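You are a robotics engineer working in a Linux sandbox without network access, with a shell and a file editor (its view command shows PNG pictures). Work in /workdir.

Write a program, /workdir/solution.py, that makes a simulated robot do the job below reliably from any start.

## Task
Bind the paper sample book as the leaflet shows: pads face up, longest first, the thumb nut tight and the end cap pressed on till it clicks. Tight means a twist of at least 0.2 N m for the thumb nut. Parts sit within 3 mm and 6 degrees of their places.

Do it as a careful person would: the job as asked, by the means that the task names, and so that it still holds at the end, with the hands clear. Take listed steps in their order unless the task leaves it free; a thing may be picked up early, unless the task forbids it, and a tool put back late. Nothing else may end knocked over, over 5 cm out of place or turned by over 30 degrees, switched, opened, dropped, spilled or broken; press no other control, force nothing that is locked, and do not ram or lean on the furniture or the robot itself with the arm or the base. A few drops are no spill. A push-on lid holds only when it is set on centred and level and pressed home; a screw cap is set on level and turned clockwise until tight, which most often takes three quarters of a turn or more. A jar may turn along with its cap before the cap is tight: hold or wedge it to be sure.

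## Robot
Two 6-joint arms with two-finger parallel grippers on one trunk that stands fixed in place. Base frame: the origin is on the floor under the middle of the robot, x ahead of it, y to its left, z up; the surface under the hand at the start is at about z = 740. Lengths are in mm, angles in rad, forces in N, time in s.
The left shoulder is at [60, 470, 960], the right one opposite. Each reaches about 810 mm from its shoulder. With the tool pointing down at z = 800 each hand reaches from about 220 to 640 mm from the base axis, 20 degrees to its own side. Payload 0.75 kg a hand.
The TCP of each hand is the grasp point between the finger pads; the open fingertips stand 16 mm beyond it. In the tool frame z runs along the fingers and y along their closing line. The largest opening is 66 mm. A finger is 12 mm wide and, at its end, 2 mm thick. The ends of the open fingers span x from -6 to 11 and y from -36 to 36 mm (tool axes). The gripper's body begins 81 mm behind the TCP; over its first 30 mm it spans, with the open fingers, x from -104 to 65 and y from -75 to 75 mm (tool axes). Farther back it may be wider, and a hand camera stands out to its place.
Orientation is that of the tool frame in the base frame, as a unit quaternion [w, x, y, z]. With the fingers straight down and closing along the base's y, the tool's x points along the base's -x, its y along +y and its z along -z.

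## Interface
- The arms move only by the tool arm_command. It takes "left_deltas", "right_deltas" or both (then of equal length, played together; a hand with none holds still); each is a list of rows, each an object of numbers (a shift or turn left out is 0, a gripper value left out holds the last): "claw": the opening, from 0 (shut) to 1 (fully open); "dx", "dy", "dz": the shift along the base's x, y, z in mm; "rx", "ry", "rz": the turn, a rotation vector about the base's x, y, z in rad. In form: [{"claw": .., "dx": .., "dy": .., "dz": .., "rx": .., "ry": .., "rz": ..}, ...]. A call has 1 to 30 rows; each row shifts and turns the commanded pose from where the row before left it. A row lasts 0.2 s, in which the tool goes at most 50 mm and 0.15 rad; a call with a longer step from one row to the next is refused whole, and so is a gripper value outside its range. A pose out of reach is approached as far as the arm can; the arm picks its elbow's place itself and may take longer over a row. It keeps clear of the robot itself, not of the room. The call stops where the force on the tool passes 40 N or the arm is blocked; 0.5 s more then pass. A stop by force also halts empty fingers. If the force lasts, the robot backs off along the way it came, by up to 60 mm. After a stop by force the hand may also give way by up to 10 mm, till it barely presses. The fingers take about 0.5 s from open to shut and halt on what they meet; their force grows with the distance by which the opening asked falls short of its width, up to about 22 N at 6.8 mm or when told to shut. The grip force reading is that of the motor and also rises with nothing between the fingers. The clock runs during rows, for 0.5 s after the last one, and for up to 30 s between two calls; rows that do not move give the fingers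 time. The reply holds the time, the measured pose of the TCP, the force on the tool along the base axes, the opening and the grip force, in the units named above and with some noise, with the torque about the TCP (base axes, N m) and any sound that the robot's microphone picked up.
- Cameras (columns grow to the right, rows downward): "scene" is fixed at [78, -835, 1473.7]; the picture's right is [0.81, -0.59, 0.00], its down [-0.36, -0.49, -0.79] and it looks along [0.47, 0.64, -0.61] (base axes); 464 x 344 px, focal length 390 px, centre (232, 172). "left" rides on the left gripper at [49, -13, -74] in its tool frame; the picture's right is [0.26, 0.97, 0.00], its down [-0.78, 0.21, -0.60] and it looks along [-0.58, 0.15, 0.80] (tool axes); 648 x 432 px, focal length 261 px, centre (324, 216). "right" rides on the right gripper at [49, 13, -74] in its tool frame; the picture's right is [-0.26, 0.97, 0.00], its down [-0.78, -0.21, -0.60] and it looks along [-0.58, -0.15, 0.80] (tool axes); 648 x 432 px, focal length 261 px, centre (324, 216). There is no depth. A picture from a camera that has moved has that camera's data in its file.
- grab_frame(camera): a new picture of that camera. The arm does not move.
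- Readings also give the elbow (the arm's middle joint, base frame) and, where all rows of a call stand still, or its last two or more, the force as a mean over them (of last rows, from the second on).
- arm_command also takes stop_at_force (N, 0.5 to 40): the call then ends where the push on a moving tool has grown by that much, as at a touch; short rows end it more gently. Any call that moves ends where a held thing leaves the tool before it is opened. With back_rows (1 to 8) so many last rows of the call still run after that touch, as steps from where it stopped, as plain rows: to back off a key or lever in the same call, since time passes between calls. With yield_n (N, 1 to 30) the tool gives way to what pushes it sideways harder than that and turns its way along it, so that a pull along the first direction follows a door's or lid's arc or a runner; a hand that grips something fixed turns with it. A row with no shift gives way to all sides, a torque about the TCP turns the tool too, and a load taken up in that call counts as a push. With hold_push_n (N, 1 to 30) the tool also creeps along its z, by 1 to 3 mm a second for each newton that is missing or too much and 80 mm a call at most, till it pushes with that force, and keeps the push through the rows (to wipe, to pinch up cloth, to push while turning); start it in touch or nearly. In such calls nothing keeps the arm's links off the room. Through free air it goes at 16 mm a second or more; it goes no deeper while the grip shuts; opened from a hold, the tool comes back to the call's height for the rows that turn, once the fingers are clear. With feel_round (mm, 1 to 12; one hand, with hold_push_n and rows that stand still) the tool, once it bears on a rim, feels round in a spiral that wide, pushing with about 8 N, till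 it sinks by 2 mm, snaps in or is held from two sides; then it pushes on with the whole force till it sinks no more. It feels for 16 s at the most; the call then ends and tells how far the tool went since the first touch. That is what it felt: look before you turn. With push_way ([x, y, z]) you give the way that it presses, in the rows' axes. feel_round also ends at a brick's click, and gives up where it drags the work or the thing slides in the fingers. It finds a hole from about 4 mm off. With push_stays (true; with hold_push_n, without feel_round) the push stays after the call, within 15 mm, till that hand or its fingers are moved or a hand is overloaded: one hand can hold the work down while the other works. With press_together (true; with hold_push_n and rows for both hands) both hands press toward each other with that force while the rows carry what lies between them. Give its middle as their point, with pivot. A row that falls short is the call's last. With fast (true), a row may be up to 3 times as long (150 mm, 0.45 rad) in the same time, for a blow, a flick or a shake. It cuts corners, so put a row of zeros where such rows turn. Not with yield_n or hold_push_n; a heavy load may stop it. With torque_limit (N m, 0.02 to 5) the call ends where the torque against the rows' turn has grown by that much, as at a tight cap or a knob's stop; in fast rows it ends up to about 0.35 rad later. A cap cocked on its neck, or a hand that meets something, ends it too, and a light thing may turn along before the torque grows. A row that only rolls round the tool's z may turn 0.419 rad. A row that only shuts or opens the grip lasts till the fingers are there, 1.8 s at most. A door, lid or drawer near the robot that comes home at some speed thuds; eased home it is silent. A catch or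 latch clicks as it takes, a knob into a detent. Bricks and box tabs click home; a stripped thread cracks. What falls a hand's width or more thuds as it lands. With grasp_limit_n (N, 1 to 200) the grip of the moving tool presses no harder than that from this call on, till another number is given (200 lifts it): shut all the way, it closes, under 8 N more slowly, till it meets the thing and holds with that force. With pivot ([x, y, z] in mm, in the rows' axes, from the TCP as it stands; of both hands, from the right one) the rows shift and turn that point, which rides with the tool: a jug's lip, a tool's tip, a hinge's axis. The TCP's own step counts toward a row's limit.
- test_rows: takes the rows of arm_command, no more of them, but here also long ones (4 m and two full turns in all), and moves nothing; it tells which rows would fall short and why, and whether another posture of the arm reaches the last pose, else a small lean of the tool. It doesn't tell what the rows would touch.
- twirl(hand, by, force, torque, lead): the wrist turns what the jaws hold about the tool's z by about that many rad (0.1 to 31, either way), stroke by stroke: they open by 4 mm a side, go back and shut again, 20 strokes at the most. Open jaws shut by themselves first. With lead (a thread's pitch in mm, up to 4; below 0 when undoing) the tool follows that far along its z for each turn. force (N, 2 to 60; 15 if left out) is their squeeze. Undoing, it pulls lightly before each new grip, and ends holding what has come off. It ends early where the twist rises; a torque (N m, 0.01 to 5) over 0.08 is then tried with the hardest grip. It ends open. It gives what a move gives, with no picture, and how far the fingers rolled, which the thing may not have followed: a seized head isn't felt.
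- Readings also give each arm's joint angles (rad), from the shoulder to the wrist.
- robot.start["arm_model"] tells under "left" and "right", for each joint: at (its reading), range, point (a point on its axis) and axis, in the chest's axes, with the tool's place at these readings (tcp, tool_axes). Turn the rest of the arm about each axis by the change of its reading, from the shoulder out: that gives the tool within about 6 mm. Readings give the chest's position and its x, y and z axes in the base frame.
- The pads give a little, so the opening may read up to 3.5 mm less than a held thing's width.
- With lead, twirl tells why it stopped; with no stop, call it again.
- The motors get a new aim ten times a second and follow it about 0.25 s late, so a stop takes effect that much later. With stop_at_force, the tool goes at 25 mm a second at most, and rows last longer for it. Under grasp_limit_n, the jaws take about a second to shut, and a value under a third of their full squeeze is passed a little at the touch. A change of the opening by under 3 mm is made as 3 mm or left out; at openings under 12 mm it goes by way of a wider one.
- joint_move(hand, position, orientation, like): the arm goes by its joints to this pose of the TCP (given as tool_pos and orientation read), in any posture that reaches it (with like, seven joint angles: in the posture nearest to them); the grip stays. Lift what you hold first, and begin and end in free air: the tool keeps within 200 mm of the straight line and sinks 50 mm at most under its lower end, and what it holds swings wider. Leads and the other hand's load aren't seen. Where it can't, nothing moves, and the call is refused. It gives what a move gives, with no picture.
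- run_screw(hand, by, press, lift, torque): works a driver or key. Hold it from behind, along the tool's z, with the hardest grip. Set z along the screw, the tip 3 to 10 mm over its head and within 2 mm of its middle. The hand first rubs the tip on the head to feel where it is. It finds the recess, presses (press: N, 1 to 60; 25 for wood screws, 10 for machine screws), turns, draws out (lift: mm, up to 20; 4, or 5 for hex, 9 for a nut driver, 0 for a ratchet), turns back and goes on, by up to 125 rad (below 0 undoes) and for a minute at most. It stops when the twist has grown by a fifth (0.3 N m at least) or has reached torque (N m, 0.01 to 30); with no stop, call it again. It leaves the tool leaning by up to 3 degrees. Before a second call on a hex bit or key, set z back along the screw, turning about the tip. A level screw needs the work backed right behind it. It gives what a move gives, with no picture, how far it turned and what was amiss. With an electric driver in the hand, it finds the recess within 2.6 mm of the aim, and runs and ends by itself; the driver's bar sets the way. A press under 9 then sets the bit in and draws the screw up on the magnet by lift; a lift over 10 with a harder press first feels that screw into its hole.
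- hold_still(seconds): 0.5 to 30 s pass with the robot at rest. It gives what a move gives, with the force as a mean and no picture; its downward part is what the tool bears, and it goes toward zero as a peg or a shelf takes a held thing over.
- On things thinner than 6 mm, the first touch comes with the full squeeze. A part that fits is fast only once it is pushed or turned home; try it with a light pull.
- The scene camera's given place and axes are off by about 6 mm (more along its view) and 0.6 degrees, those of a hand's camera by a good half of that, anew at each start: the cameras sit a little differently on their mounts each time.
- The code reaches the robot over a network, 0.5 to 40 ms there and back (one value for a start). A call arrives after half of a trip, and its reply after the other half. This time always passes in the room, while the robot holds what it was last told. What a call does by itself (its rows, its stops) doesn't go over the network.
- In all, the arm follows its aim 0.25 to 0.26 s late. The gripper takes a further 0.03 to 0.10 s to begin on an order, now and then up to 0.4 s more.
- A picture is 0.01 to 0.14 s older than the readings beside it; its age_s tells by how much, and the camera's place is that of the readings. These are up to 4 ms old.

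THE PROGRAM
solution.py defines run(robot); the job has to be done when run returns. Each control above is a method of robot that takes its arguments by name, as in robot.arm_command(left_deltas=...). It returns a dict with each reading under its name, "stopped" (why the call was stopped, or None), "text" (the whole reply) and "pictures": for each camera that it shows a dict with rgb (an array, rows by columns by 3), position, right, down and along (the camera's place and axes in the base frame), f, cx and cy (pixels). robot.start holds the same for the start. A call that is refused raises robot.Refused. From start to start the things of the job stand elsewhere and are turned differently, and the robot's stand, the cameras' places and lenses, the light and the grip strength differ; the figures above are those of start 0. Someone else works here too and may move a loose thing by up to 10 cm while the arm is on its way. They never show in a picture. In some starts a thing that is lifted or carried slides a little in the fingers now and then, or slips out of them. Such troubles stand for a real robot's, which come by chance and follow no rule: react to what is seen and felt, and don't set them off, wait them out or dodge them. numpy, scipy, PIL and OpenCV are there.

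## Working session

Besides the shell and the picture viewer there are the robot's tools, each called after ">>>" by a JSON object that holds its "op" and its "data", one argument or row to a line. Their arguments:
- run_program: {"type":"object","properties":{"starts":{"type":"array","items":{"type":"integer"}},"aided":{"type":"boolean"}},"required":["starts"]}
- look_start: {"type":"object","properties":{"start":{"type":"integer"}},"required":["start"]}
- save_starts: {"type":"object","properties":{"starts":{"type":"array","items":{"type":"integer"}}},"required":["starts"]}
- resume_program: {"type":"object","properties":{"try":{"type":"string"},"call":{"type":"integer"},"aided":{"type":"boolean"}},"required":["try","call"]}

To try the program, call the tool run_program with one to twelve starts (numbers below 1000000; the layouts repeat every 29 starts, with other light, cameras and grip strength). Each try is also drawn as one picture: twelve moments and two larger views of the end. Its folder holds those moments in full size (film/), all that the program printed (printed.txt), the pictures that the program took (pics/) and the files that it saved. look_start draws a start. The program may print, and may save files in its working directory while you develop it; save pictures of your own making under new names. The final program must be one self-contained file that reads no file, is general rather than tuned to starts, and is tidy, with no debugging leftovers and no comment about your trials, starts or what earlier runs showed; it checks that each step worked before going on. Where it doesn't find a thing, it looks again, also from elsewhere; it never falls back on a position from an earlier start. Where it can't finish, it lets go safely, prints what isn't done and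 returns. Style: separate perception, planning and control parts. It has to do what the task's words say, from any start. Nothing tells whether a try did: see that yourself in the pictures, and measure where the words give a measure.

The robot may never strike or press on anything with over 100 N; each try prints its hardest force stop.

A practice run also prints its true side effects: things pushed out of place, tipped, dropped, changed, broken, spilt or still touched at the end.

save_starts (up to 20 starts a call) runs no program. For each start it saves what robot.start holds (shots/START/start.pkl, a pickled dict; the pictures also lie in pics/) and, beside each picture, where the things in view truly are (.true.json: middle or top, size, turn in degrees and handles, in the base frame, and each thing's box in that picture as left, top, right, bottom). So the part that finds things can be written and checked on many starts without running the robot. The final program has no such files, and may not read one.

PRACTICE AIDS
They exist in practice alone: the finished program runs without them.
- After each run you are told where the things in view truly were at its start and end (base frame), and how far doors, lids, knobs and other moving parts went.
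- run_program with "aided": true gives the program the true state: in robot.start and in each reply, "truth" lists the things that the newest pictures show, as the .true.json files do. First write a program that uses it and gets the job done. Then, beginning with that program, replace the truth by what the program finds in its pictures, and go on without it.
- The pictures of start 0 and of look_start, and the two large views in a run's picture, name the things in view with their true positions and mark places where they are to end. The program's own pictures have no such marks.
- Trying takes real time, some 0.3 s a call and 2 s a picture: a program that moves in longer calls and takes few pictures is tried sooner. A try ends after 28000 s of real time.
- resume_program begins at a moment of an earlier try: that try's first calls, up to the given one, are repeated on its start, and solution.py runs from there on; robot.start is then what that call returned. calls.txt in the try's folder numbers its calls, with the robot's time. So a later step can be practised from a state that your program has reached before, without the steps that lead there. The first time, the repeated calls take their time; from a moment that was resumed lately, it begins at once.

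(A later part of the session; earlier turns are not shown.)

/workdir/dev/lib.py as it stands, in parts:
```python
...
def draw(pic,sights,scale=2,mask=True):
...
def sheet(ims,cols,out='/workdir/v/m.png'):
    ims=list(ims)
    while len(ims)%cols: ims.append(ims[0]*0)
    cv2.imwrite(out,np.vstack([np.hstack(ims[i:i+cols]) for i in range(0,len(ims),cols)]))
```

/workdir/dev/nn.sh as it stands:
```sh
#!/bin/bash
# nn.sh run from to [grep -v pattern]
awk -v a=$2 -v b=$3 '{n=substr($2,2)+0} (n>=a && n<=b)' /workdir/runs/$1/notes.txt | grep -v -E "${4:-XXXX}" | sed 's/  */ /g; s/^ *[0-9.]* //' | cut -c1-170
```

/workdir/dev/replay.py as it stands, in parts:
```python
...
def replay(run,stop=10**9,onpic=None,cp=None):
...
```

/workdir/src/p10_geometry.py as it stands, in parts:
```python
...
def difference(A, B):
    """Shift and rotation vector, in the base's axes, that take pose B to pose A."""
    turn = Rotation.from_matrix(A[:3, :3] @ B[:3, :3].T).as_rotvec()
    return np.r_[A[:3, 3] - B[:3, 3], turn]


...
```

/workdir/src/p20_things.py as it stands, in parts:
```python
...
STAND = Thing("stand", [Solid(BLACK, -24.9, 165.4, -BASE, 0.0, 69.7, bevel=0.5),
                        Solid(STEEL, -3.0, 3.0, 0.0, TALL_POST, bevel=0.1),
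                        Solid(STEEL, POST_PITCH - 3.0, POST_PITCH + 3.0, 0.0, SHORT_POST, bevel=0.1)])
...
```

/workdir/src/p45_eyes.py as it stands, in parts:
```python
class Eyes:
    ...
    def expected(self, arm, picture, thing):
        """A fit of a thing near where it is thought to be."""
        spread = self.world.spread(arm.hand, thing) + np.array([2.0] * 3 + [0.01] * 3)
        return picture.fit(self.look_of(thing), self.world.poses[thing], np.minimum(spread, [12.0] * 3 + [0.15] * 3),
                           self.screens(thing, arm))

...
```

View /workdir/v/m.png

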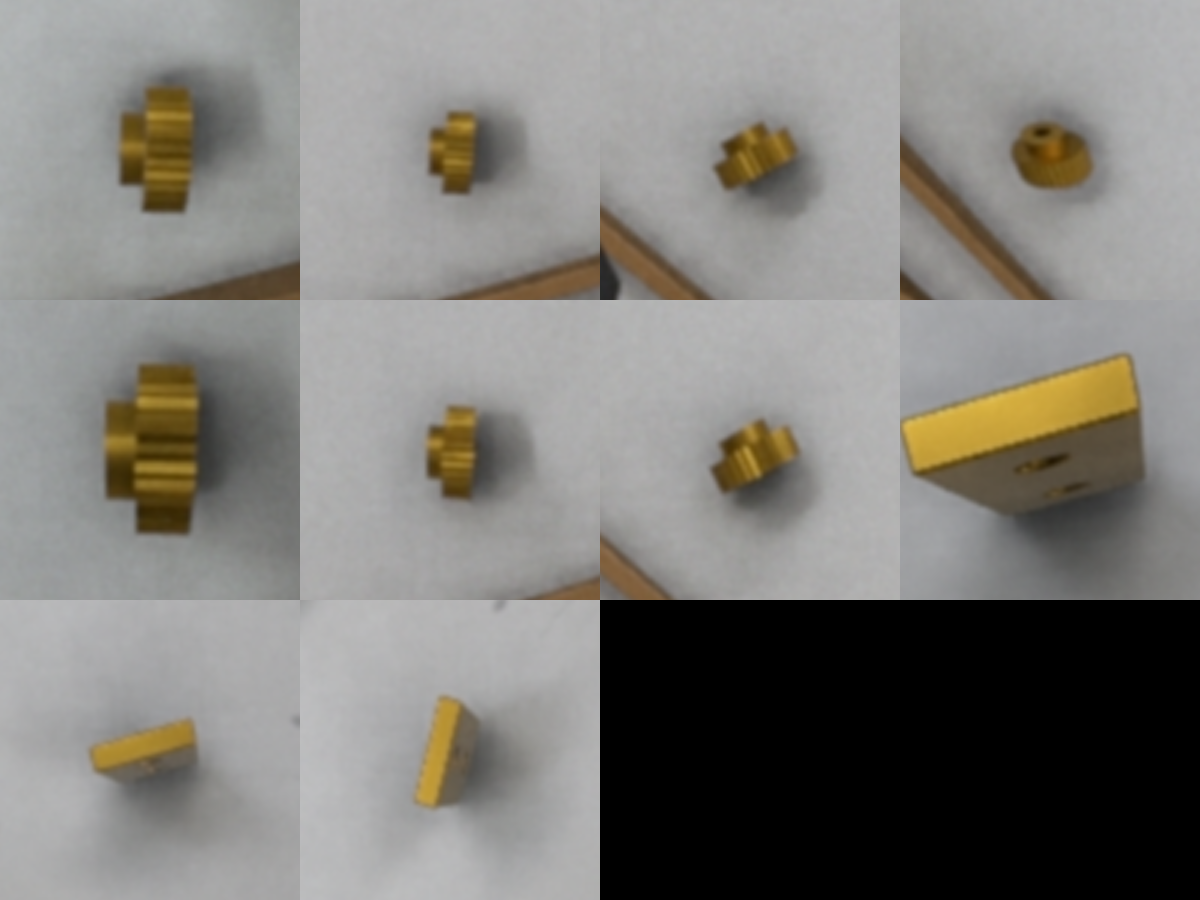

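```bash
cd /workdir/dev; ./nn.sh 026_start8 190 204 | cut -c1-150; echo; ./nn.sh 026_start15 58 92 | cut -c1-150;  echo; ./nn.sh 026_start15 135 200 'observe . [^s]'| cut -c1-150
```

```text
#190 < move R (509.2,-288.7,767.6 y91.0 s11.4) [ 1.38 0.18 -0.21 0. -0.39 -0.17] [-4.90 -2.40 5.40]
#191 < set_opening R 0.00 47.10
#192 T yellow [ 504. -342. 756. -90. 0.] -> [ 503. -343. 787. -90. 1.]
#192 < move R (510.6,-288.5,802.1 y90.9 s11.4) [-1.08 -0.64 -3.86 -0.15 0.07 0.09] [4.80 2.40 -8.40]
#193 grip True [-0.26 -0.04 -0.07 0.02 -0.38 -0.73] tip [2.5 0.06 0.36]
#193 < pick True
#193 > aim R
#194 ! joint_move stopped (right hand): the held thing left the tool; the commanded pose is now the measured one
#194 T yellow [ 503. -343. 787. -90. 1.] -> [ 508. -316. 755. -89. 0.]
#194 > recover R
#195 > inspect R yellow
#197 < move R (513.4,-329.4,859.6 y90.0 s0.0) [-0.47 0.73 0.54 0.06 -0.4 -0.23] [4.00 2.00 5.40]
#198 < observe r yellow sh0.73 sc1.00 sp0.01 mk1.00 (512.1,-255.0,753.3 y-88.6 s0.0)
#198 < inspect pic
#198 < recover False
#198 > approach R yellow route[right c1.4 x8 lean11 turn-0 w48 ] True
#198 > inspect R yellow (512.3,-263.0,768.8 y91.4 s11.5)
#200 < move R (513.0,-293.1,825.1 y90.0 s0.0) [-0.28 0.58 -0.93 0.27 -0.17 0.08] [-17.20 -8.10 0.30]
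#201 < observe r yellow sh1.00 sc1.00 sp0.01 mk1.00 (512.3,-255.1,752.0 y-88.6 s0.0)
#201 < inspect pic
#201 < observe r cream sh1.00 sc0.98 sp0.05 mk1.00 (579.8,-494.2,751.9 y-110.6 s0.1)
#201 < observe r clamp sh0.58 sc1.00 sp0.16 mk1.00 (366.4,-332.3,740.0 y149.3 s0.0)
#201 < observe r orange sh0.63 sc0.90 sp0.00 mk1.00 (339.6,-458.0,740.0 y-29.8 s0.0)
#201 < approach route[right c-0.6 x8 lean11 turn-0 w48 ]
#201 > pick R yellow x8 lean11 turn-0 w48
#202 < move R (513.9,-265.6,781.3 y91.5 s11.5) [-0.63 0.75 -0.13 0.07 -0.13 -0.08] [-4.10 -0.90 3.70]
#203 < move R (513.8,-264.2,774.4 y91.5 s11.5) [-2.05 -1.1 -1.28 -0.17 0.42 -0.14] [-15.30 -7.00 4.00]
#204 < move R (513.8,-264.2,774.4 y91.5 s11.5) [-0.15 0.39 -0.26 -0.06 -0.07 0.08] [-2.70 -1.30 -0.70]

#58 T white [ 518. 84. 779. -110. 1.] -> [ 516. 85. 819. -110. 2.]
#59 T white [ 516. 85. 819. -110. 2.] -> [307. 126. 825. 91. 0.]
#60 T white [307. 126. 825. 91. 0.] -> [311. 119. 794. 90. 2.]
#61 T white [311. 119. 794. 90. 2.] -> [308. 124. 780. 90. 1.]
#61 < move L (308.0,111.9,789.9 y90.2 s22.6) [ 0.52 -1.55 1.99 -0.34 -0.27 0.16] [2.80 -3.60 5.70]
#62 grip True [-0.21 0.05 0.04 0.04 0.26 0.04] tip [70.33 0.05 1.81]
#63 T white [308. 124. 780. 90. 1.] -> [307. 125. 755. 90. 0.]
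#63 < move L (308.1,112.0,765.1 y90.2 s22.9) [-1.02 0.09 1.67 -0.08 0.07 0.21] [-7.00 11.80 5.50]
#64 T white [307. 125. 755. 90. 0.] -> [308. 125. 745. 90. 0.]
#64 < move L (308.1,112.0,755.4 y90.2 s22.9) [ 0.24 -0.22 1.1 0.08 -0.02 0.2 ] [-9.90 16.90 9.10]
#65 T white [308. 125. 745. 90. 0.] -> [308. 125. 743. 90. 0.]
#66 < move L (312.1,94.1,798.5 y90.3 s22.7) [ 0.71 1.83 -3.76 0.25 0.27 -0.19] [-0.30 3.70 -8.50]
#67 > approach R white route[right c2.4 x3 lean-11 turn-0 w48 ] True
#67 > inspect R white (308.4,52.5,758.6 y-89.8 s11.5)
#68 T stand [ 373. -104. 797. 15. 0.] -> [ 454. -119. 797. 7. 0.]
#69 < move R (308.3,70.4,811.5 y-90.0 s17.2) [-0.08 -0.27 -3.97 -0.15 0.06 0.12] [-9.60 -18.70 2.70]
#70 < observe r white sh0.99 sc0.82 sp0.23 mk1.00 (308.7,51.1,740.0 y89.7 s0.0)
#70 < inspect pic
#70 < approach route[right c0.5 x3 lean-11 turn-0 w48 ]
#70 > pick R white x3 lean-11 turn-0 w48
#71 < move R (308.7,51.0,771.0 y-90.3 s11.4) [-0.48 0.35 -2.25 -0.14 0.04 0.29] [-6.20 -14.30 4.50]
#72 < move R (308.7,52.4,764.2 y-90.3 s11.4) [ 0.44 1.57 3.57 0.65 -0.19 0. ] [1.20 2.70 4.00]
#73 < move R (308.7,53.8,757.3 y-90.3 s11.4) [-0.4 -1.26 0.39 -0.14 0.24 -0.18] [-7.90 -16.80 7.20]
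#74 < set_opening R 0.00 47.60
#75 T white [308. 126. 744. 90. 0.] -> [305. 122. 766. 90. 1.]
#75 < move R (309.0,53.0,792.5 y-90.5 s11.1) [ -3.26 -3.35 -11.26 -1.33 0.52 0.07] [0.00 -1.10 -8.80]
#76 grip True [ 0.47 -0.03 0.49 0.04 -0.5 0.03] tip [2.05 0.01 1.27]
#76 < pick True
#76 > aim R
#77 T white [305. 122. 766. 90. 1.] -> [304. 119. 813. 90. 2.]
#78 T white [304. 119. 813. 90. 2.] -> [ 412. -127. 876. 15. 0.]
#80 grip True [-0.24 -0. 0. -0.07 -0.14 -0.06] tip [2.29 0.02 1.26]
#81 T white [ 412. -128. 876. 15. 1.] -> [ 398. -117. 878. 15. 0.]
#83 grip True [-0.19 -0.02 0.06 -0.1 0.02 0. ] tip [2.48 0.03 1.2 ]
#83 > inspect R stand
#84 T white [ 398. -117. 878. 15. 0.] -> [ 360. -186. 934. -59. 28.]
#87 T white [ 359. -186. 934. -59. 28.] -> [ 356. -118. 958. 0. 10.]
#89 > sweep [stand] 0.00
#90 T white [ 356. -118. 958. 1. 10.] -> [ 360. -493. 976. 1. 10.]

#136 > sweep [stand] 60.00
#137 T white [ 643. -450. 1045. 1. 7.] -> [ 361. -492. 976. 1. 10.]
#154 T white [ 358. -493. 975. 1. 10.] -> [ 625. -99. 1022. 23. 24.]
#157 T white [ 625. -99. 1022. 23. 24.] -> [ 555. -87. 1012. 24. 17.]
#160 T white [ 554. -88. 1011. 24. 17.] -> [ 504. -68. 1052. 24. 8.]
#163 T white [ 503. -68. 1052. 24. 7.] -> [ 436. -54. 1036. 24. 0.]
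#166 T white [ 435. -54. 1036. 24. 0.] -> [ 364. -43. 1038. 24. 6.]
#169 T white [ 363. -43. 1038. 24. 6.] -> [ 449. -355. 1028. 24. 22.]
#172 T white [ 449. -355. 1028. 24. 22.] -> [ 516. -367. 1048. 24. 15.]
#175 T white [ 517. -367. 1048. 24. 15.] -> [ 563. -389. 1051. 24. 5.]
#178 T white [ 563. -389. 1051. 24. 5.] -> [ 607. -412. 1052. 24. 8.]
#179 T white [ 607. -412. 1052. 24. 8.] -> [ 608. -412. 1050. 24. 8.]
#181 T white [ 608. -412. 1050. 24. 8.] -> [ 679. -422. 1044. 24. 13.]
#183 > sweep [stand] -45.00
#184 T white [ 680. -422. 1044. 24. 13.] -> [ 362. -492. 977. 1. 10.]
#193 < observe l stand sh1.00 sc0.66 sp0.02 mk0.86 (382.6,-134.8,754.0 y6.5 s0.0)
#195 T white [ 360. -493. 976. 1. 10.] -> [ 475. -137. 907. 7. 1.]
#196 T white [ 475. -137. 907. 7. 1.] -> [ 475. -137. 894. 7. 1.]
#196 < move R (406.4,-151.9,906.9 y-173.7 s10.6) [ 0.11 -0.27 1.47 0.17 -0.14 -0.23] [-1.30 -1.50 3.60]
#197 grip True [ 0.15 0.14 0.03 0.15 0.05 -0.24] tip [ 2.33 -0.09 1.18]
#197 < observe r stand sh0.39 sc1.00 sp0.02 mk0.87 (382.5,-134.6,754.0 y6.4 s0.0)
#197 < aim True
#198 T white [ 475. -137. 893. 7. 1.] -> [ 455. -119. 864. 7. 0.]
#198 < move R (385.5,-133.5,878.9 y-173.7 s11.3) [ 0.51 -0.49 -0.27 -0.3 0.23 -0.33] [2.40 1.60 5.60]
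#199 turn [ 0. 0. 0. 4.1 -0.7 -7.6] err [ 0.2 -0.1 3.4 1.4 -4.4 -1.7] [-0.47 0.06 -0.89]
#199 < line_up [ 0.8 1.21 106.77 0.57 -0.33 0.09]
#200 T white [ 454. -118. 863. 7. 1.] -> [ 453. -120. 853. 7. 1.]
#200 turn [ 0. 23.9 0. 0. 0. 0. ] err [-0.6 -4.6 3.5 -1.3 -5.3 0.7] [ 0.47 -0.08 1.3 ]
```

```bash
cd /workdir/dev; ./nn.sh 026_start16 62 90 | cut -c1-150; echo; ./nn.sh 026_start22 330 357 'grip'| cut -c1-150
```

```text
#62 T white [534. -84. 927. -22. 26.] -> [515. -77. 945. 54. 39.]
#63 T white [515. -77. 945. 54. 39.] -> [ 421. -214. 922. -162. 1.]
#64 T white [ 421. -214. 922. -162. 1.] -> [ 424. -212. 895. -162. 3.]
#65 T white [ 424. -212. 895. -162. 3.] -> [ 420. -212. 878. -162. 1.]
#65 < move R (467.2,-199.6,886.1 y16.0 s22.6) [-0.89 1.05 -0.53 0.1 0.14 0.23] [0.00 -0.90 3.60]
#66 grip True [-0.13 0.18 -0.08 -0.04 -0.01 -0.15] tip [14.15 -0. -3.16]
#66 < observe r stand sh0.34 sc0.90 sp0.03 mk1.00 (528.1,-213.3,754.0 y-162.2 s0.0)
#66 < aim True
#67 T white [ 420. -212. 878. -162. 1.] -> [ 459. -233. 861. -163. 2.]
#67 < move R (508.0,-219.4,872.2 y16.0 s23.5) [-1.78 -0.9 -2.83 0.13 0.3 -0.24] [-13.10 -6.20 2.30]
#68 T white [ 459. -233. 861. -163. 2.] -> [ 461. -234. 861. -162. 1.]
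#68 turn [ 0. 0. 0. -3.1 -8.4 -1.7] err [-0.4 0. -1.7 -5.5 1.3 -1.3] [ 0.78 -0.57 0.53]
#69 turn [ 0. 0. 0. 7.9 1.3 -0.9] err [ 0.5 0.2 -3.1 -5.6 3.9 0.3] [ 0.59 -0.23 0.74]
#69 < line_up [ -1.72 0.11 107.33 -0.13 1.06 0.15]
#70 T white [ 461. -233. 862. -162. 1.] -> [ 459. -234. 852. -162. 1.]
#70 turn [ 0. 23.1 0. 0. 0. 0. ] err [-0.2 1. -2.8 3.1 -0.4 2.6] [0.65 0.7 0.45]
#71 grip True [-0.02 0.14 -0.25 -0.3 -0.05 -0.05] tip [14.17 -0.12 -2.92]
#71 < reached 95.50 True [-0.22 0.32 95.22 -0.37 -0.19 -0.13]
#71 > thread R
#72 T white [ 459. -234. 852. -162. 1.] -> [ 460. -233. 833. -162. 1.]
#72 < move R (506.7,-220.0,841.4 y16.3 s22.6) [ 0.44 0.83 -0.17 -0.03 0.01 -0.06] [-2.60 -1.30 4.10]
#73 T white [ 460. -233. 833. -162. 1.] -> [ 460. -233. 828. -162. 1.]
#73 < move R (506.7,-220.0,832.4 y16.3 s22.6) [ 0.92 0.91 4.01 0.15 -0.25 0.11] [-3.60 -1.10 12.00]
#74 grip True [ 0.01 -0.17 -0.02 0.03 0.06 0.03] tip [14.16 0.04 -2.88]
#74 < reached 68.00 False [-1.18 -0.82 72.1 -0.04 0.35 0.14]
#75 T white [ 460. -233. 828. -162. 1.] -> [ 458. -234. 832. -162. 1.]
#75 < move R (506.8,-220.1,841.4 y16.2 s22.6) [-1.04 -0.21 -1.22 -0.1 0.13 0.07] [-0.70 -0.40 -10.00]
#76 T white [ 458. -234. 832. -162. 1.] -> [ 460. -233. 828. -162. 1.]
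#76 < move R (506.8,-220.1,832.4 y16.2 s22.6) [ 0.8 0.89 3.87 0.23 -0.28 0.27] [-7.00 -2.50 11.40]
#77 grip True [-0.09 -0.05 -0.21 -0.62 0.22 0. ] tip [14.26 0.12 -2.62]
#77 < observe r stand sh0.06 sc0.82 sp0.03 mk0.88 (528.5,-213.7,753.9 y-162.5 s0.0)
#77 < reached 68.00 False [-0.9 -1.31 72.27 -0.7 0.56 0.6 ]
#78 T white [ 460. -233. 828. -162. 1.] -> [ 459. -235. 830. -161. 0.]
#78 < move R (507.1,-220.8,841.7 y17.3 s22.4) [-0.85 0.23 -3.03 -0.19 0.13 0.31] [-2.10 -0.50 -9.50]
#79 T white [ 459. -235. 830. -161. 0.] -> [ 461. -234. 829. -162. 0.]
#79 < move R (507.1,-220.8,832.7 y17.3 s22.4) [ 1.08 0.39 4.99 0.13 -0.29 -0.09] [-2.60 0.00 10.60]
#80 grip True [-0. 0. 0.03 0.01 0. -0.02] tip [14.26 0.12 -2.65]
#80 < reached 68.00 False [-1.2 -0.02 73.14 -0.03 0.32 1.04]
#81 T white [ 461. -234. 829. -162. 0.] -> [ 459. -233. 833. -164. 0.]
#81 < move R (506.9,-219.9,841.7 y15.0 s22.4) [ 0.15 -0.3 -0.7 -0.02 0.29 0.09] [-1.00 -2.40 -10.20]
#82 T white [ 459. -233. 833. -164. 0.] -> [ 460. -231. 829. -164. 0.]
#82 < move R (506.9,-219.9,832.7 y15.0 s22.4) [ 0.84 1.35 5.23 0.09 -0.21 0.24] [-4.20 -2.10 10.70]
#83 grip True [-0.03 0.04 -0.02 0.01 0.01 -0.02] tip [14.29 0.09 -2.62]
#83 < observe r stand sh0.21 sc1.00 sp0.01 mk0.81 (528.6,-213.4,753.9 y-162.3 s0.0)
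#83 < reached 68.00 False [-1.09 -0.88 73.47 -0.04 0.24 -1.14]
#84 T white [ 460. -231. 829. -164. 0.] -> [ 461. -235. 830. -160. 0.]
#84 < move R (507.4,-221.0,841.7 y18.7 s22.4) [ 0.46 0.86 -2.97 -0.05 0.23 -0.04] [14.70 8.70 -7.30]
#85 T white [ 461. -235. 830. -160. 0.] -> [ 461. -235. 828. -160. 0.]
#85 < move R (507.4,-221.0,832.7 y18.7 s22.4) [ 0.54 0.87 4.22 0.32 -0.17 0.13] [-3.90 0.10 12.70]
#86 grip True [-0.04 0.07 -0.42 0.13 -0.15 -0.05] tip [14.32 0.02 -2.24]
#86 < reached 68.00 False [-0.85 -0.7 71.88 -0.12 0.12 2.38]
#87 T white [ 461. -235. 828. -160. 0.] -> [ 459. -230. 832. -165. 0.]
#87 < move R (506.8,-219.2,842.1 y14.1 s22.5) [ 0.42 0.68 -1.21 -0.31 0.01 0.09] [-1.30 -1.70 -9.90]
#88 T white [ 459. -230. 832. -165. 0.] -> [ 459. -231. 829. -165. 1.]
#88 < move R (506.8,-219.3,833.1 y14.1 s22.5) [ 0.92 0.34 5.08 -0.14 -0.47 0.16] [-9.70 -4.80 10.10]
#89 grip True [-0. 0.09 -0.03 -0.04 0.01 -0.09] tip [14.32 -0.05 -2.22]
#89 < observe r stand sh0.21 sc1.00 sp0.01 mk0.88 (528.4,-213.8,753.9 y-162.4 s0.0)
#89 < reached 68.00 False [-1.35 -0.3 73.31 0.23 0.44 -2.13]
#89 < thread False
#89 > set_aside R
#90 T white [ 459. -231. 829. -165. 1.] -> [ 460. -230. 878. -165. 0.]
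#90 < move R (507.7,-218.9,890.0 y14.4 s22.9) [-0.05 0.76 -3.06 -0.16 0.33 0.04] [-1.70 -0.30 -10.80]
#90 > put_down R (308.0,-166.0,740.0 y90.0 s0.0)

#330 T cream [ 610. -555. 783. -89. 2.] -> [ 609. -554. 870. -89. 2.]
#331 T cream [ 609. -554. 870. -89. 2.] -> [ 420. -221. 878. 165. 0.]
#333 < observe r stand sh0.38 sc1.00 sp0.05 mk0.96 (467.1,-249.5,753.8 y166.0 s0.0)
#333 < aim True
#334 T cream [ 420. -221. 878. 166. 0.] -> [ 435. -244. 864. 165. 1.]
#334 < move R (460.7,-246.3,877.3 y-16.5 s11.8) [ 0.86 -0.35 0.05 -0.2 0.11 -0.2 ] [2.90 2.60 5.70]
#335 turn [ 0. 0. 0. 5. 2. -6.4] err [ 0.3 -0.8 0.6 3.4 2.5 -6.7] [-0.9 0.15 0.03]
#336 turn [ 0. 0. 0. -4.3 -3.2 7.6] err [-0.3 0.5 -0.9 1.2 1.2 1.6] [ 0. 0.01 -0.02]
#336 < line_up [ -1.21 -1.33 108.13 -0.57 0.36 -0.15]
#337 T cream [ 434. -244. 864. 165. 1.] -> [ 433. -245. 854. 165. 1.]
#337 turn [ 0. 27.6 0. 0. 0. 0. ] err [ 0.1 -4.6 0.1 -1.6 -1.8 0.4] [0.69 0.28 2.14]
#338 < observe r stand sh0.13 sc0.97 sp0.03 mk0.00 (467.0,-249.1,753.8 y166.0 s0.0)
#338 < reached 95.50 True [-0.28 0.55 97.5 0.39 -0.45 -0.13]
#338 > thread R
#339 T cream [ 433. -245. 854. 165. 1.] -> [ 433. -244. 836. 165. 0.]
#339 < move R (459.2,-246.8,846.3 y-16.4 s11.2) [ 0.72 0.15 2.76 0.16 -0.13 -0.02] [1.90 0.60 5.50]
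#340 T cream [ 433. -244. 836. 165. 0.] -> [ 433. -244. 827. 165. 1.]
#340 < move R (459.2,-246.8,837.3 y-16.4 s11.2) [ 0.63 -0.11 1.97 0.21 -0.36 0.05] [2.50 0.80 5.70]
#341 < observe r stand sh0.37 sc1.00 sp0.03 mk0.65 (467.1,-249.6,753.8 y165.9 s0.0)
#341 < reached 68.00 False [-0.5 -0.6 70.52 -0.15 -0.5 0.03]
#342 T cream [ 433. -244. 827. 165. 1.] -> [ 433. -245. 832. 165. 1.]
#342 < move R (459.1,-247.2,845.7 y-16.3 s12.0) [ 0.52 -0.62 -1.13 -0.01 0.12 -0.02] [11.50 6.10 -6.80]
#343 T cream [ 433. -245. 832. 165. 1.] -> [ 433. -244. 826. 165. 1.]
#343 < move R (459.1,-247.2,836.7 y-16.3 s12.0) [ 0.48 0.24 2.3 0.05 -0.11 -0.08] [2.80 2.20 5.80]
#344 < observe r stand sh0.38 sc1.00 sp0.02 mk0.88 (466.9,-249.5,753.8 y165.9 s0.0)
#344 < reached 68.00 False [-0.65 -0.33 70.4 -0.11 -0.21 -0.11]
#345 T cream [ 433. -244. 826. 165. 1.] -> [ 433. -245. 831. 166. 1.]
#345 < move R (458.8,-247.2,845.7 y-15.2 s12.4) [ 0.53 -0.25 -1.74 -0.1 0.13 0.05] [11.50 6.50 -7.20]
#346 T cream [ 433. -245. 831. 166. 1.] -> [ 433. -245. 827. 166. 1.]
#346 < move R (458.8,-247.2,836.7 y-15.2 s12.4) [ 1.05 0.44 2.83 -0.03 -0.02 0.05] [1.70 1.00 5.90]
#347 < observe r stand sh0.34 sc0.89 sp0.03 mk0.85 (467.1,-249.6,753.8 y165.9 s0.0)
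#347 < reached 68.00 False [-0.68 -0.74 70.69 0.01 -0.08 1.09]
#348 T cream [ 433. -245. 826. 166. 1.] -> [ 433. -244. 831. 164. 1.]
#348 < move R (459.1,-247.0,845.8 y-17.3 s12.5) [-0.16 -0.22 -1.75 -0.29 0.26 0.06] [-0.10 -1.40 -9.20]
#349 T cream [ 433. -244. 831. 164. 1.] -> [ 433. -244. 826. 164. 1.]
#349 < move R (459.1,-247.0,836.8 y-17.3 s12.5) [ 0.52 0.13 2.15 0.07 -0.05 0.18] [1.40 1.40 5.60]
#350 < observe r stand sh0.38 sc1.00 sp0.05 mk0.93 (466.9,-249.5,753.8 y165.9 s0.0)
#350 < reached 68.00 False [-0.74 -0.14 70.22 -0.19 -0.24 -0.94]
#351 T cream [ 433. -244. 826. 164. 1.] -> [ 433. -245. 832. 167. 1.]
#351 < move R (458.7,-247.2,845.7 y-13.9 s12.8) [ 0.65 0.49 -0.7 0.06 0.1 -0.29] [13.60 9.20 -7.20]
#352 T cream [ 433. -245. 832. 167. 1.] -> [ 433. -245. 829. 167. 1.]
#352 < move R (458.7,-247.2,836.7 y-13.9 s12.8) [ 1.38 0.64 5.23 0.15 -0.2 -0.47] [0.60 -0.50 10.30]
#353 < observe r stand sh0.28 sc0.95 sp0.02 mk0.92 (467.5,-249.5,753.8 y166.0 s0.0)
#353 < reached 68.00 False [-0.68 -0.91 73.14 -0.16 -0.01 1.61]
#354 T cream [ 433. -245. 829. 167. 1.] -> [ 433. -244. 833. 163. 0.]
#354 < move R (459.4,-246.7,845.8 y-18.3 s13.0) [ 0.26 -0.13 -0.05 -0.09 -0.01 -0.11] [-1.70 -1.80 -9.50]
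#355 T cream [ 433. -244. 833. 163. 0.] -> [ 434. -243. 831. 163. 3.]
#355 < move R (459.4,-246.7,836.8 y-18.3 s13.0) [ 0.9 0.73 5.94 0.12 -0.36 -0.11] [0.00 0.40 10.90]
#356 < observe r stand sh0.30 sc0.98 sp0.03 mk0.80 (467.5,-249.5,753.8 y165.9 s0.0)
#356 < reached 68.00 False [-0.53 -0.96 74. -0.7 -1.95 -2.55]
#356 < thread False
#356 > set_aside R
#357 T cream [ 434. -243. 831. 163. 3.] -> [ 435. -242. 877. 163. 3.]
#357 < move R (460.3,-246.0,890.0 y-18.4 s13.2) [ 0.39 0.47 -1.58 -0.15 0.38 0.06] [0.70 1.40 -9.50]
#357 > put_down R (340.2,-452.7,740.0 y-60.0 s0.0)
```

```bash
cd /workdir/dev; ./nn.sh 026_start13 568 648 'observe . [^r]| T ' | cut -c1-150 | grep -v -E 'inspect|turn \[' | head -70
```

```text
#568 < move L (308.0,-46.5,797.5 y-89.9 s22.8) [-0.66 -1.02 -0.37 0.23 0.03 -0.02] [7.80 -16.80 -7.40]
#568 > pull red []
#571 < move L (690.4,259.4,810.5 y161.1 s40.1) [ 0.27 0.9 -0.81 -0.05 0.29 0.37] [-12.10 2.90 4.10]
#572 < observe l red sh1.00 sc0.99 sp0.01 mk1.00 (722.3,274.6,752.1 y-91.2 s0.0)
#572 < pull pull[left (717.7,250.0,776.1 y161.1 s40.1) [-119.98 2.42 0. ] None]
#575 < move L (717.7,250.0,801.1 y161.1 s40.1) [-0.23 -1.12 0.41 -0.18 0.19 0.25] [-20.60 7.70 4.10]
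#576 < move L (717.7,250.0,784.1 y161.1 s40.1) [-0.95 0.38 -1.07 0.04 0.75 0.21] [-21.90 6.80 5.50]
#577 < move L (717.7,250.0,773.1 y161.1 s40.1) [ 1.19 0.29 3.91 0.12 -0.28 -0.02] [-0.80 0.20 5.50]
#577 > haul L (597.8,252.4,767.1 y161.1 s40.1)
#578 < move L (597.8,252.4,767.1 y161.1 s40.1) [ 4.66 -3.3 10.58 -0.64 -0.78 -0.74] [9.70 -7.10 -6.90]
#579 < move L (593.1,255.7,767.1 y161.1 s40.1) [ 6.89 -5.8 10.42 -0.77 -1.1 -0.79] [8.10 -7.80 -1.60]
#580 < move L (600.0,249.9,807.5 y160.7 s41.4) [-1.2 0.66 -1.17 -0.04 0.04 0.32] [8.40 -5.30 -10.30]
#583 < move L (586.1,251.0,822.2 y180.0 s17.2) [ 1.06 0.05 1.86 0.06 -0.11 0.23] [-17.30 7.90 1.30]
#584 < observe l red sh1.00 sc1.00 sp0.01 mk1.00 (603.4,273.2,752.0 y-92.0 s0.0)
#584 > approach L red route[left c13.2 x18 lean23 turn180 w48 (284.0,118.0,740.0 y90.0 s0.0)] True
#587 < move L (603.4,272.4,808.5 y-92.0 s22.9) [ 2.04 1.15 4.9 0.13 -0.62 -0.01] [-6.60 2.20 3.30]
#588 < observe l red sh1.00 sc1.00 sp0.01 mk1.00 (603.3,273.2,752.0 y-91.9 s0.0)
#588 < approach route[left c11.2 x18 lean23 turn180 w48 (284.0,118.0,740.0 y90.0 s0.0)]
#588 > pick L red x18 lean23 turn180 w48
#589 < move L (602.9,260.3,780.0 y-91.9 s22.9) [ 0.68 0.54 0.91 0.17 -0.2 -0.06] [-21.00 6.10 3.60]
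#590 < move L (602.8,257.6,773.5 y-91.9 s22.9) [ 0.77 0.23 1.2 0.27 -0.28 -0.09] [-13.70 4.40 4.90]
#591 < move L (602.7,254.9,767.1 y-91.9 s22.9) [ 0.66 -0.99 1.39 -0.03 -0.36 -0.03] [-4.50 0.70 3.50]
#593 < set_opening L 0.00 47.20
#594 < move L (602.8,254.2,800.5 y-91.9 s22.9) [-1.84 0.51 -4.96 0.14 0.46 -0.06] [0.90 -1.20 -8.30]
#595 grip True [-0.12 -0.01 0.01 0.02 -0.01 0.11] tip [27.56 0. 0.16]
#595 < pick True
#595 > put_down L (284.0,118.0,740.0 y90.0 s0.0)
#599 grip True [-0.3 -0.05 -0.12 0. 0.07 0.04] tip [27.85 0.03 0.31]
#600 < move L (284.0,137.5,763.6 y89.9 s23.0) [-0.13 -0.68 2.2 -0.39 -0.21 0.2 ] [-3.50 6.80 5.20]
#601 < move L (284.0,137.5,753.9 y89.9 s23.0) [-0.14 -0.39 1.84 -0.07 -0.01 -0.1 ] [-8.40 14.60 9.70]
#603 < move L (287.7,119.4,797.6 y90.0 s22.6) [ 0.51 -1.26 -0.35 -0.15 -0.16 0.11] [0.00 1.50 -8.50]
#604 > approach R red route[right c2.8 x-0 lean-23 turn-0 w48 ] True
#606 < move R (283.9,114.7,812.3 y-90.0 s17.2) [-0.63 0.29 0.69 0.08 -0. -0.01] [-2.10 -5.00 2.80]
#607 < observe r red sh1.00 sc1.00 sp0.01 mk1.00 (283.1,119.0,740.0 y90.0 s0.0)
#607 < approach route[right c0.8 x-0 lean-23 turn-0 w48 ]
#607 > pick R red x-0 lean-23 turn-0 w48
#608 < move R (283.1,113.2,770.8 y-90.0 s22.9) [ 0.8 1.46 0.14 0.25 -0.33 0.15] [0.40 4.60 5.10]
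#609 < move R (283.1,115.9,764.3 y-90.0 s22.9) [-0.15 -0.37 -0.25 -0. 0.27 -0.12] [-8.80 -20.70 4.30]
#610 < move R (283.1,118.6,757.9 y-90.0 s22.9) [ 0.34 -0.93 0.91 0. 0.3 -0.24] [-7.30 -20.20 5.60]
#611 < set_opening R 0.00 0.00
#613 < move R (283.1,101.1,799.3 y-90.0 s22.9) [-0.85 0.14 1.64 0.15 -0.04 -0.02] [8.10 21.00 -7.20]
#613 < pick False
#613 > approach R red route[right c5.8 x-5 lean23 turn180 w48 ] True
#615 < move R (283.1,105.0,807.4 y90.0 s17.2) [-0.04 0.82 2.46 0.18 -0.1 0.11] [-4.00 -14.00 3.40]
#622 < observe r red sh1.00 sc1.00 sp0.01 mk1.00 (306.4,175.5,740.0 y92.7 s0.0)
#624 < move R (307.9,142.9,791.2 y92.7 s34.4) [-0.88 -0.09 1.35 0.01 -0.04 0.02] [-8.50 -21.30 5.30]
#625 < observe r red sh0.89 sc1.00 sp0.01 mk1.00 (305.7,175.5,740.0 y92.5 s0.0)
#625 < approach route[right c13.0 x-7 lean34 turn180 w48 (330.5,-229.0,740.0 y150.0 s0.0)]
#625 > pick R red x-7 lean34 turn180 w48
#626 < move R (306.4,160.3,765.6 y92.5 s34.4) [-1.81 0.61 2.14 -0.21 -0.03 0.05] [-10.50 -25.20 4.50]
#627 < move R (306.2,164.3,759.9 y92.5 s34.4) [-0.42 -1.4 -1.09 -0.34 0.12 0.03] [-9.90 -21.50 6.90]
#628 < move R (306.0,168.2,754.1 y92.5 s34.4) [ 2.43 0.37 1.18 0.12 -0.12 -0.12] [-12.30 -26.60 8.10]
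#630 < set_opening R 0.00 47.20
#631 < move R (308.6,169.8,790.5 y92.4 s34.9) [-0. -1.07 -5.05 -0.16 0.11 0.47] [8.90 21.60 -9.20]
#632 grip True [ 1.25 0.16 0.33 0. -0.15 0.27] tip [ 3.89 -0.19 3.92]
#632 < pick True
#632 > put_down R (330.5,-229.0,740.0 y150.0 s0.0)
#636 < move R (336.6,-232.4,790.2 y149.6 s34.7) [ 1.87 0.06 -0.44 0.28 -0.31 0.05] [-3.80 -2.50 3.10]
#637 grip True [-0.75 -0.05 -0.38 0.1 3.47 -0.17] tip [ 4.37 -0.12 4.58]
#638 < move R (336.8,-232.5,765.2 y149.8 s38.2) [ 3.14 1.45 -0.18 0.18 -0.52 -0.26] [-11.10 -4.90 4.40]
#639 < move R (336.8,-232.5,755.5 y149.8 s38.2) [ 0.99 0.91 0.58 0.44 -0.23 0.21] [-1.50 0.00 4.90]
#641 < move R (362.0,-245.7,791.1 y150.4 s38.1) [ 0.73 1.31 2.16 0.55 -0.78 0.11] [-4.00 -0.80 -8.10]
#641 > approach R red route[right c1.6 x3 lean-11 turn-0 w48 ] True
#644 < observe r red sh1.00 sc1.00 sp0.01 mk1.00 (331.3,-228.1,740.0 y150.2 s0.0)
#646 < move R (336.7,-230.8,801.4 y-29.9 s11.5) [ 0.5 0.54 2.61 0.4 -0.26 0.03] [-8.40 -6.70 2.60]
#647 < observe r red sh1.00 sc1.00 sp0.01 mk1.00 (331.4,-228.0,740.0 y150.2 s0.0)
#647 < approach route[right c-0.4 x3 lean-11 turn-0 w48 ]
#647 > pick R red x3 lean-11 turn-0 w48
#648 < move R (331.4,-228.0,771.0 y-29.8 s11.5) [ 1.54 -0.16 3.38 0.32 -0.29 -0.37] [3.50 1.30 5.00]
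```

```bash
cd /workdir/dev; ./nn.sh 026_start14 205 256 'observe . [^bs]| T [^s]' | cut -c1-150 | grep -v -E 'turn \[' | head -60; echo; ./nn.sh 026_start3 402 417 'observe| T ' | cut -c1-150;  echo; ./nn.sh 026_start22 108 114 'observe| T ' | cut -c1-150
```

```text
#205 < move L (619.7,196.7,780.0 y-82.5 s22.9) [-1.65 0.02 -2.24 0.52 0.27 -0.22] [-24.20 10.20 4.00]
#206 < move L (620.0,194.0,773.5 y-82.5 s22.9) [ 1.61 0.22 2.5 -0.1 -0.6 0.23] [0.60 0.90 3.80]
#207 < move L (620.4,191.3,767.1 y-82.5 s22.9) [-2. -0.34 -0.41 -0.2 0.01 0.19] [-2.80 1.50 3.90]
#208 < set_opening L 0.00 47.10
#209 < move L (618.4,190.2,801.4 y-82.2 s23.1) [ -3.36 1.78 -13.09 0.47 0.98 0.11] [2.20 -0.70 -8.30]
#210 grip True [ 1.33 0.07 -0.72 0.24 -1.26 1.55] tip [ 3.31 -0.13 1.76]
#210 < pick True
#210 > put_down L (332.0,77.5,740.0 y-90.0 s0.0)
#213 < move L (332.2,82.3,790.2 y-91.1 s21.9) [-1.27 2.18 1.76 -0.39 -0.08 0.31] [2.80 -2.80 5.00]
#214 grip True [ 0.06 -0.04 -0.12 0.01 0.11 0.04] tip [ 3.24 -0.09 1.88]
#215 < move L (332.2,82.4,765.3 y-91.1 s22.0) [-2.65 1.06 2.71 0.03 0.07 0.23] [-5.70 7.40 5.60]
#216 < move L (332.2,82.4,755.6 y-91.1 s22.0) [-0.11 0.56 0.41 -0.31 0.3 0.24] [-8.90 10.40 10.70]
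#217 ! arm_command stopped in row 1 (left hand): the force on the tool passed its limit at 40 N (the readings are from after the stop); the commanded 
#219 < move L (331.2,99.5,798.2 y-90.5 s22.1) [ 0.51 2.05 0.59 -0.43 -0.11 0.21] [8.60 -9.60 -8.80]
#220 > approach R blue route[right c2.5 x8 lean11 turn-0 w48 ] True
#220 > inspect R blue (331.9,70.1,756.3 y90.2 s11.2)
#222 < move R (332.2,61.4,800.4 y90.2 s11.2) [-0.09 0.13 0.43 0.12 -0.06 0.07] [-1.00 -1.50 4.60]
#223 < observe r blue sh1.00 sc1.00 sp0.03 mk1.00 (331.1,79.7,740.0 y-90.1 s0.0)
#223 < inspect pic
#223 < approach route[right c0.5 x8 lean11 turn-0 w48 ]
#223 > pick R blue x8 lean11 turn-0 w48
#224 < move R (331.1,68.5,769.3 y89.9 s11.4) [-1.09 0.24 -3.73 -0.47 0.13 0.37] [-9.90 -21.70 5.10]
#225 < move R (331.1,69.8,762.4 y89.9 s11.4) [ 0.05 0.43 0.7 0.26 -0.16 0.05] [2.60 8.00 5.00]
#226 < move R (331.1,71.2,755.5 y89.9 s11.4) [ 1.34 1.81 7.54 0.69 -0.23 -0.03] [-12.10 -24.50 10.10]
#228 < move R (331.1,62.3,799.6 y89.9 s11.4) [ 0.35 -2.11 -3.39 -0.16 -0.19 -0.12] [12.80 23.70 -7.30]
#228 < pick False
#228 > approach R blue route[right c5.5 x8 lean11 turn-0 w48 ] True
#228 > inspect R blue (331.1,71.2,755.5 y89.9 s11.4)
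#231 < observe r blue sh0.79 sc1.00 sp0.04 mk1.00 (300.9,113.7,740.0 y-112.7 s0.0)
#231 < inspect pic
#233 < move R (296.3,101.9,801.4 y-112.8 s11.5) [ 1.82 2.43 4.12 0.66 -0.28 0.06] [-2.60 -8.20 3.40]
#234 < observe r blue sh0.51 sc1.00 sp0.04 mk1.00 (301.1,113.2,740.0 y-112.8 s0.0)
#234 < approach route[right c5.2 x3 lean-11 turn180 w48 ]
#234 > pick R blue x3 lean-11 turn180 w48
#235 < move R (298.8,107.7,771.1 y-112.8 s11.4) [-0.17 0.97 0.88 0.4 -0.23 0.07] [-11.50 -29.70 3.20]
#236 < move R (299.3,109.0,764.2 y-112.8 s11.4) [-0.34 0.15 1.26 -0.05 -0.06 0.01] [-7.00 -15.10 3.30]
#237 < move R (299.8,110.2,757.3 y-112.8 s11.4) [-0.19 0.38 0.96 0.18 -0.13 -0.01] [-7.90 -19.40 4.70]
#238 < set_opening R 0.00 47.10
#239 < move R (300.1,111.8,793.2 y-112.8 s11.8) [-0.43 -1.2 -7.81 -0.9 0.32 0.06] [0.00 -1.60 -9.20]
#240 grip True [-0.73 -0.09 -0.02 -0.06 -0.07 -0.1 ] tip [1.73 0.09 2.48]
#240 < pick True
#240 > aim R
#244 grip True [ 0.1 0.03 -0.19 -0.05 0.03 0.03] tip [1.63 0.06 2.67]
#247 grip True [-0.03 -0.01 -0.05 -0.04 0.01 0.02] tip [1.66 0.06 2.71]
#247 > inspect R stand
#249 < move R (454.3,-127.1,977.8 y-60.0 s17.2) [-1.41 -2. 0.84 0.09 0.05 0.11] [-19.40 -20.00 -7.10]
#253 > sweep [stand] 0.00

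#403 < move R (306.6,-227.2,809.7 y90.0 s17.2) [ 1.3 -0.04 1.83 0.07 -0.55 0.2 ] [-5.60 -5.00 4.00]
#404 < inspect pic
#406 < move R (307.7,-196.3,799.6 y90.2 s11.5) [ 1.12 1.2 1.84 0.2 -0.42 0.12] [-7.90 -7.90 2.50]
#407 < approach route[right c-0.5 x8 lean11 turn-0 w48 ]
#407 > pick R purple x8 lean11 turn-0 w48
#408 < move R (307.7,-190.3,769.2 y90.2 s11.5) [ 0.72 0.37 2.2 0.22 -0.42 0.03] [-5.50 -6.60 5.70]
#409 < move R (307.7,-188.9,762.4 y90.2 s11.5) [-0.1 0.12 -0.27 0.13 -0.11 0.04] [-4.60 -6.70 5.10]
#410 < move R (307.7,-187.5,755.5 y90.2 s11.5) [ 0.11 -0.61 0.43 0.1 -0.07 0.12] [-7.20 -8.80 9.10]
#411 ! arm_command stopped in row 1 (right hand): the force on the tool passed its limit at 40 N (the readings are from after the stop); the commanded
#411 < set_opening R 0.00 59.20
#414 < move R (307.7,-196.4,799.6 y90.2 s11.5) [ 3.07 1.81 5.68 0.93 -0.69 0.01] [7.20 8.60 -7.70]
#414 < pick False
#414 > approach R purple route[right c3.7 x11 lean23 turn-0 w48 ] True
#414 > inspect R purple (307.7,-190.1,755.1 y90.2 s22.9)
#417 < inspect pic
#417 < approach route[right c1.7 x11 lean23 turn-0 w48 ]
#417 > pick R purple x11 lean23 turn-0 w48

#108 < move R (360.3,-487.3,787.3 y119.8 s23.1) [ 1.84 -0.88 0.28 -0.11 -0.44 -0.04] [-0.60 -0.60 4.10]
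#109 grip True [ 0.04 -0.04 0.02 -0.05 0.03 0.04] tip [64.54 0.03 -0.97]
#110 < move R (360.2,-487.3,762.3 y119.8 s23.1) [ 0.96 0. 0.08 0.01 -0.33 0.21] [0.50 -0.60 5.60]
#111 < move R (360.2,-487.3,752.6 y119.8 s23.1) [ 1.21 -1.36 4.01 -0.08 -0.32 0.16] [-12.50 2.50 16.00]
#112 ! arm_command stopped in row 1 (right hand): the force on the tool passed its limit at 40 N (the readings are from after the stop); the commanded
#114 < move R (368.5,-505.4,798.4 y120.1 s23.2) [ 0.45 -0.85 -0.17 0.03 -0.21 -0.19] [-1.60 1.80 -10.00]
#114 > approach R pink route[right c1.6 x8 lean11 turn-0 w48 ] True
#114 > inspect R pink (328.8,-432.5,759.5 y120.2 s11.2)
```

```bash
cd /workdir/dev; ./nn.sh 026_start14 160 275 'XX' | grep -E 'stand|aim|sweep' | cut -c1-150 | head -30; cat > g3.py <<'E'
from replay import *
ims=[]
def on(i,B,arm,p):
    if i in (244,247,250,253):
        g=B.eyes.expected(arm,p,STAND) if STAND in B.world.poses else None
        print(i,g and np.array([g.share,g.score,g.spill,g.marks]),g and difference(g.pose,B.world.poses[STAND]));ims.append(draw(p,[g],1,False))
replay('026_start14',256,on,'blue');sheet(ims,2)
E
python3 g3.py
```

```text
#165 < observe r stand sh1.00 sc0.94 sp0.03 mk0.96 (452.7,-148.9,754.0 y3.9 s0.0)
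#165 < on_stand pink [-0.25 -0.09 8.87 -0.45 -0.53 0.06]
#178 > aim R
#182 < observe r stand sh0.37 sc1.00 sp0.02 mk0.77 (452.6,-148.9,753.9 y3.9 s0.0)
#182 < aim True
#187 < observe r stand sh0.27 sc1.00 sp0.13 mk1.00 (452.5,-148.8,753.9 y4.0 s0.0)
#190 < observe r stand sh0.26 sc1.00 sp0.11 mk0.89 (452.8,-148.7,753.9 y3.9 s0.0)
#196 < observe r stand sh1.00 sc0.85 sp0.05 mk0.80 (452.7,-148.8,753.9 y3.9 s0.0)
#196 < on_stand yellow [-0.88 -0.32 16.21 -0.37 0.28 -0.44]
#240 > aim R
#247 > inspect R stand
#253 > sweep [stand] 0.00
#260 < observe l stand sh0.51 sc0.94 sp0.18 mk0.92 (452.7,-152.7,754.0 y4.1 s0.0)
#264 < observe r stand sh0.06 sc1.00 sp0.02 mk0.00 (452.4,-151.7,754.0 y3.8 s0.0)
#264 < aim True
#271 < observe r stand sh0.06 sc1.00 sp0.01 mk0.92 (452.9,-150.8,754.0 y3.8 s0.0)
#274 < observe r stand sh0.06 sc1.00 sp0.03 mk0.86 (453.2,-150.8,754.0 y3.7 s0.0)
244 [0.07 0.5  0.01 0.7 ] [-0.11 -0.35  0.41 -0.    0.01  0.  ]
247 [0.06 0.67 0.01 0.72] [-0.44 -0.19  0.07 -0.    0.01  0.  ]
250 [0.04 1.   0.01 0.  ] [-1.14 -0.76 -0.46 -0.    0.   -0.  ]
253 [0.03 1.   0.02 0.  ] [-0.51 -1.14 -0.28 -0.   -0.    0.  ]
```

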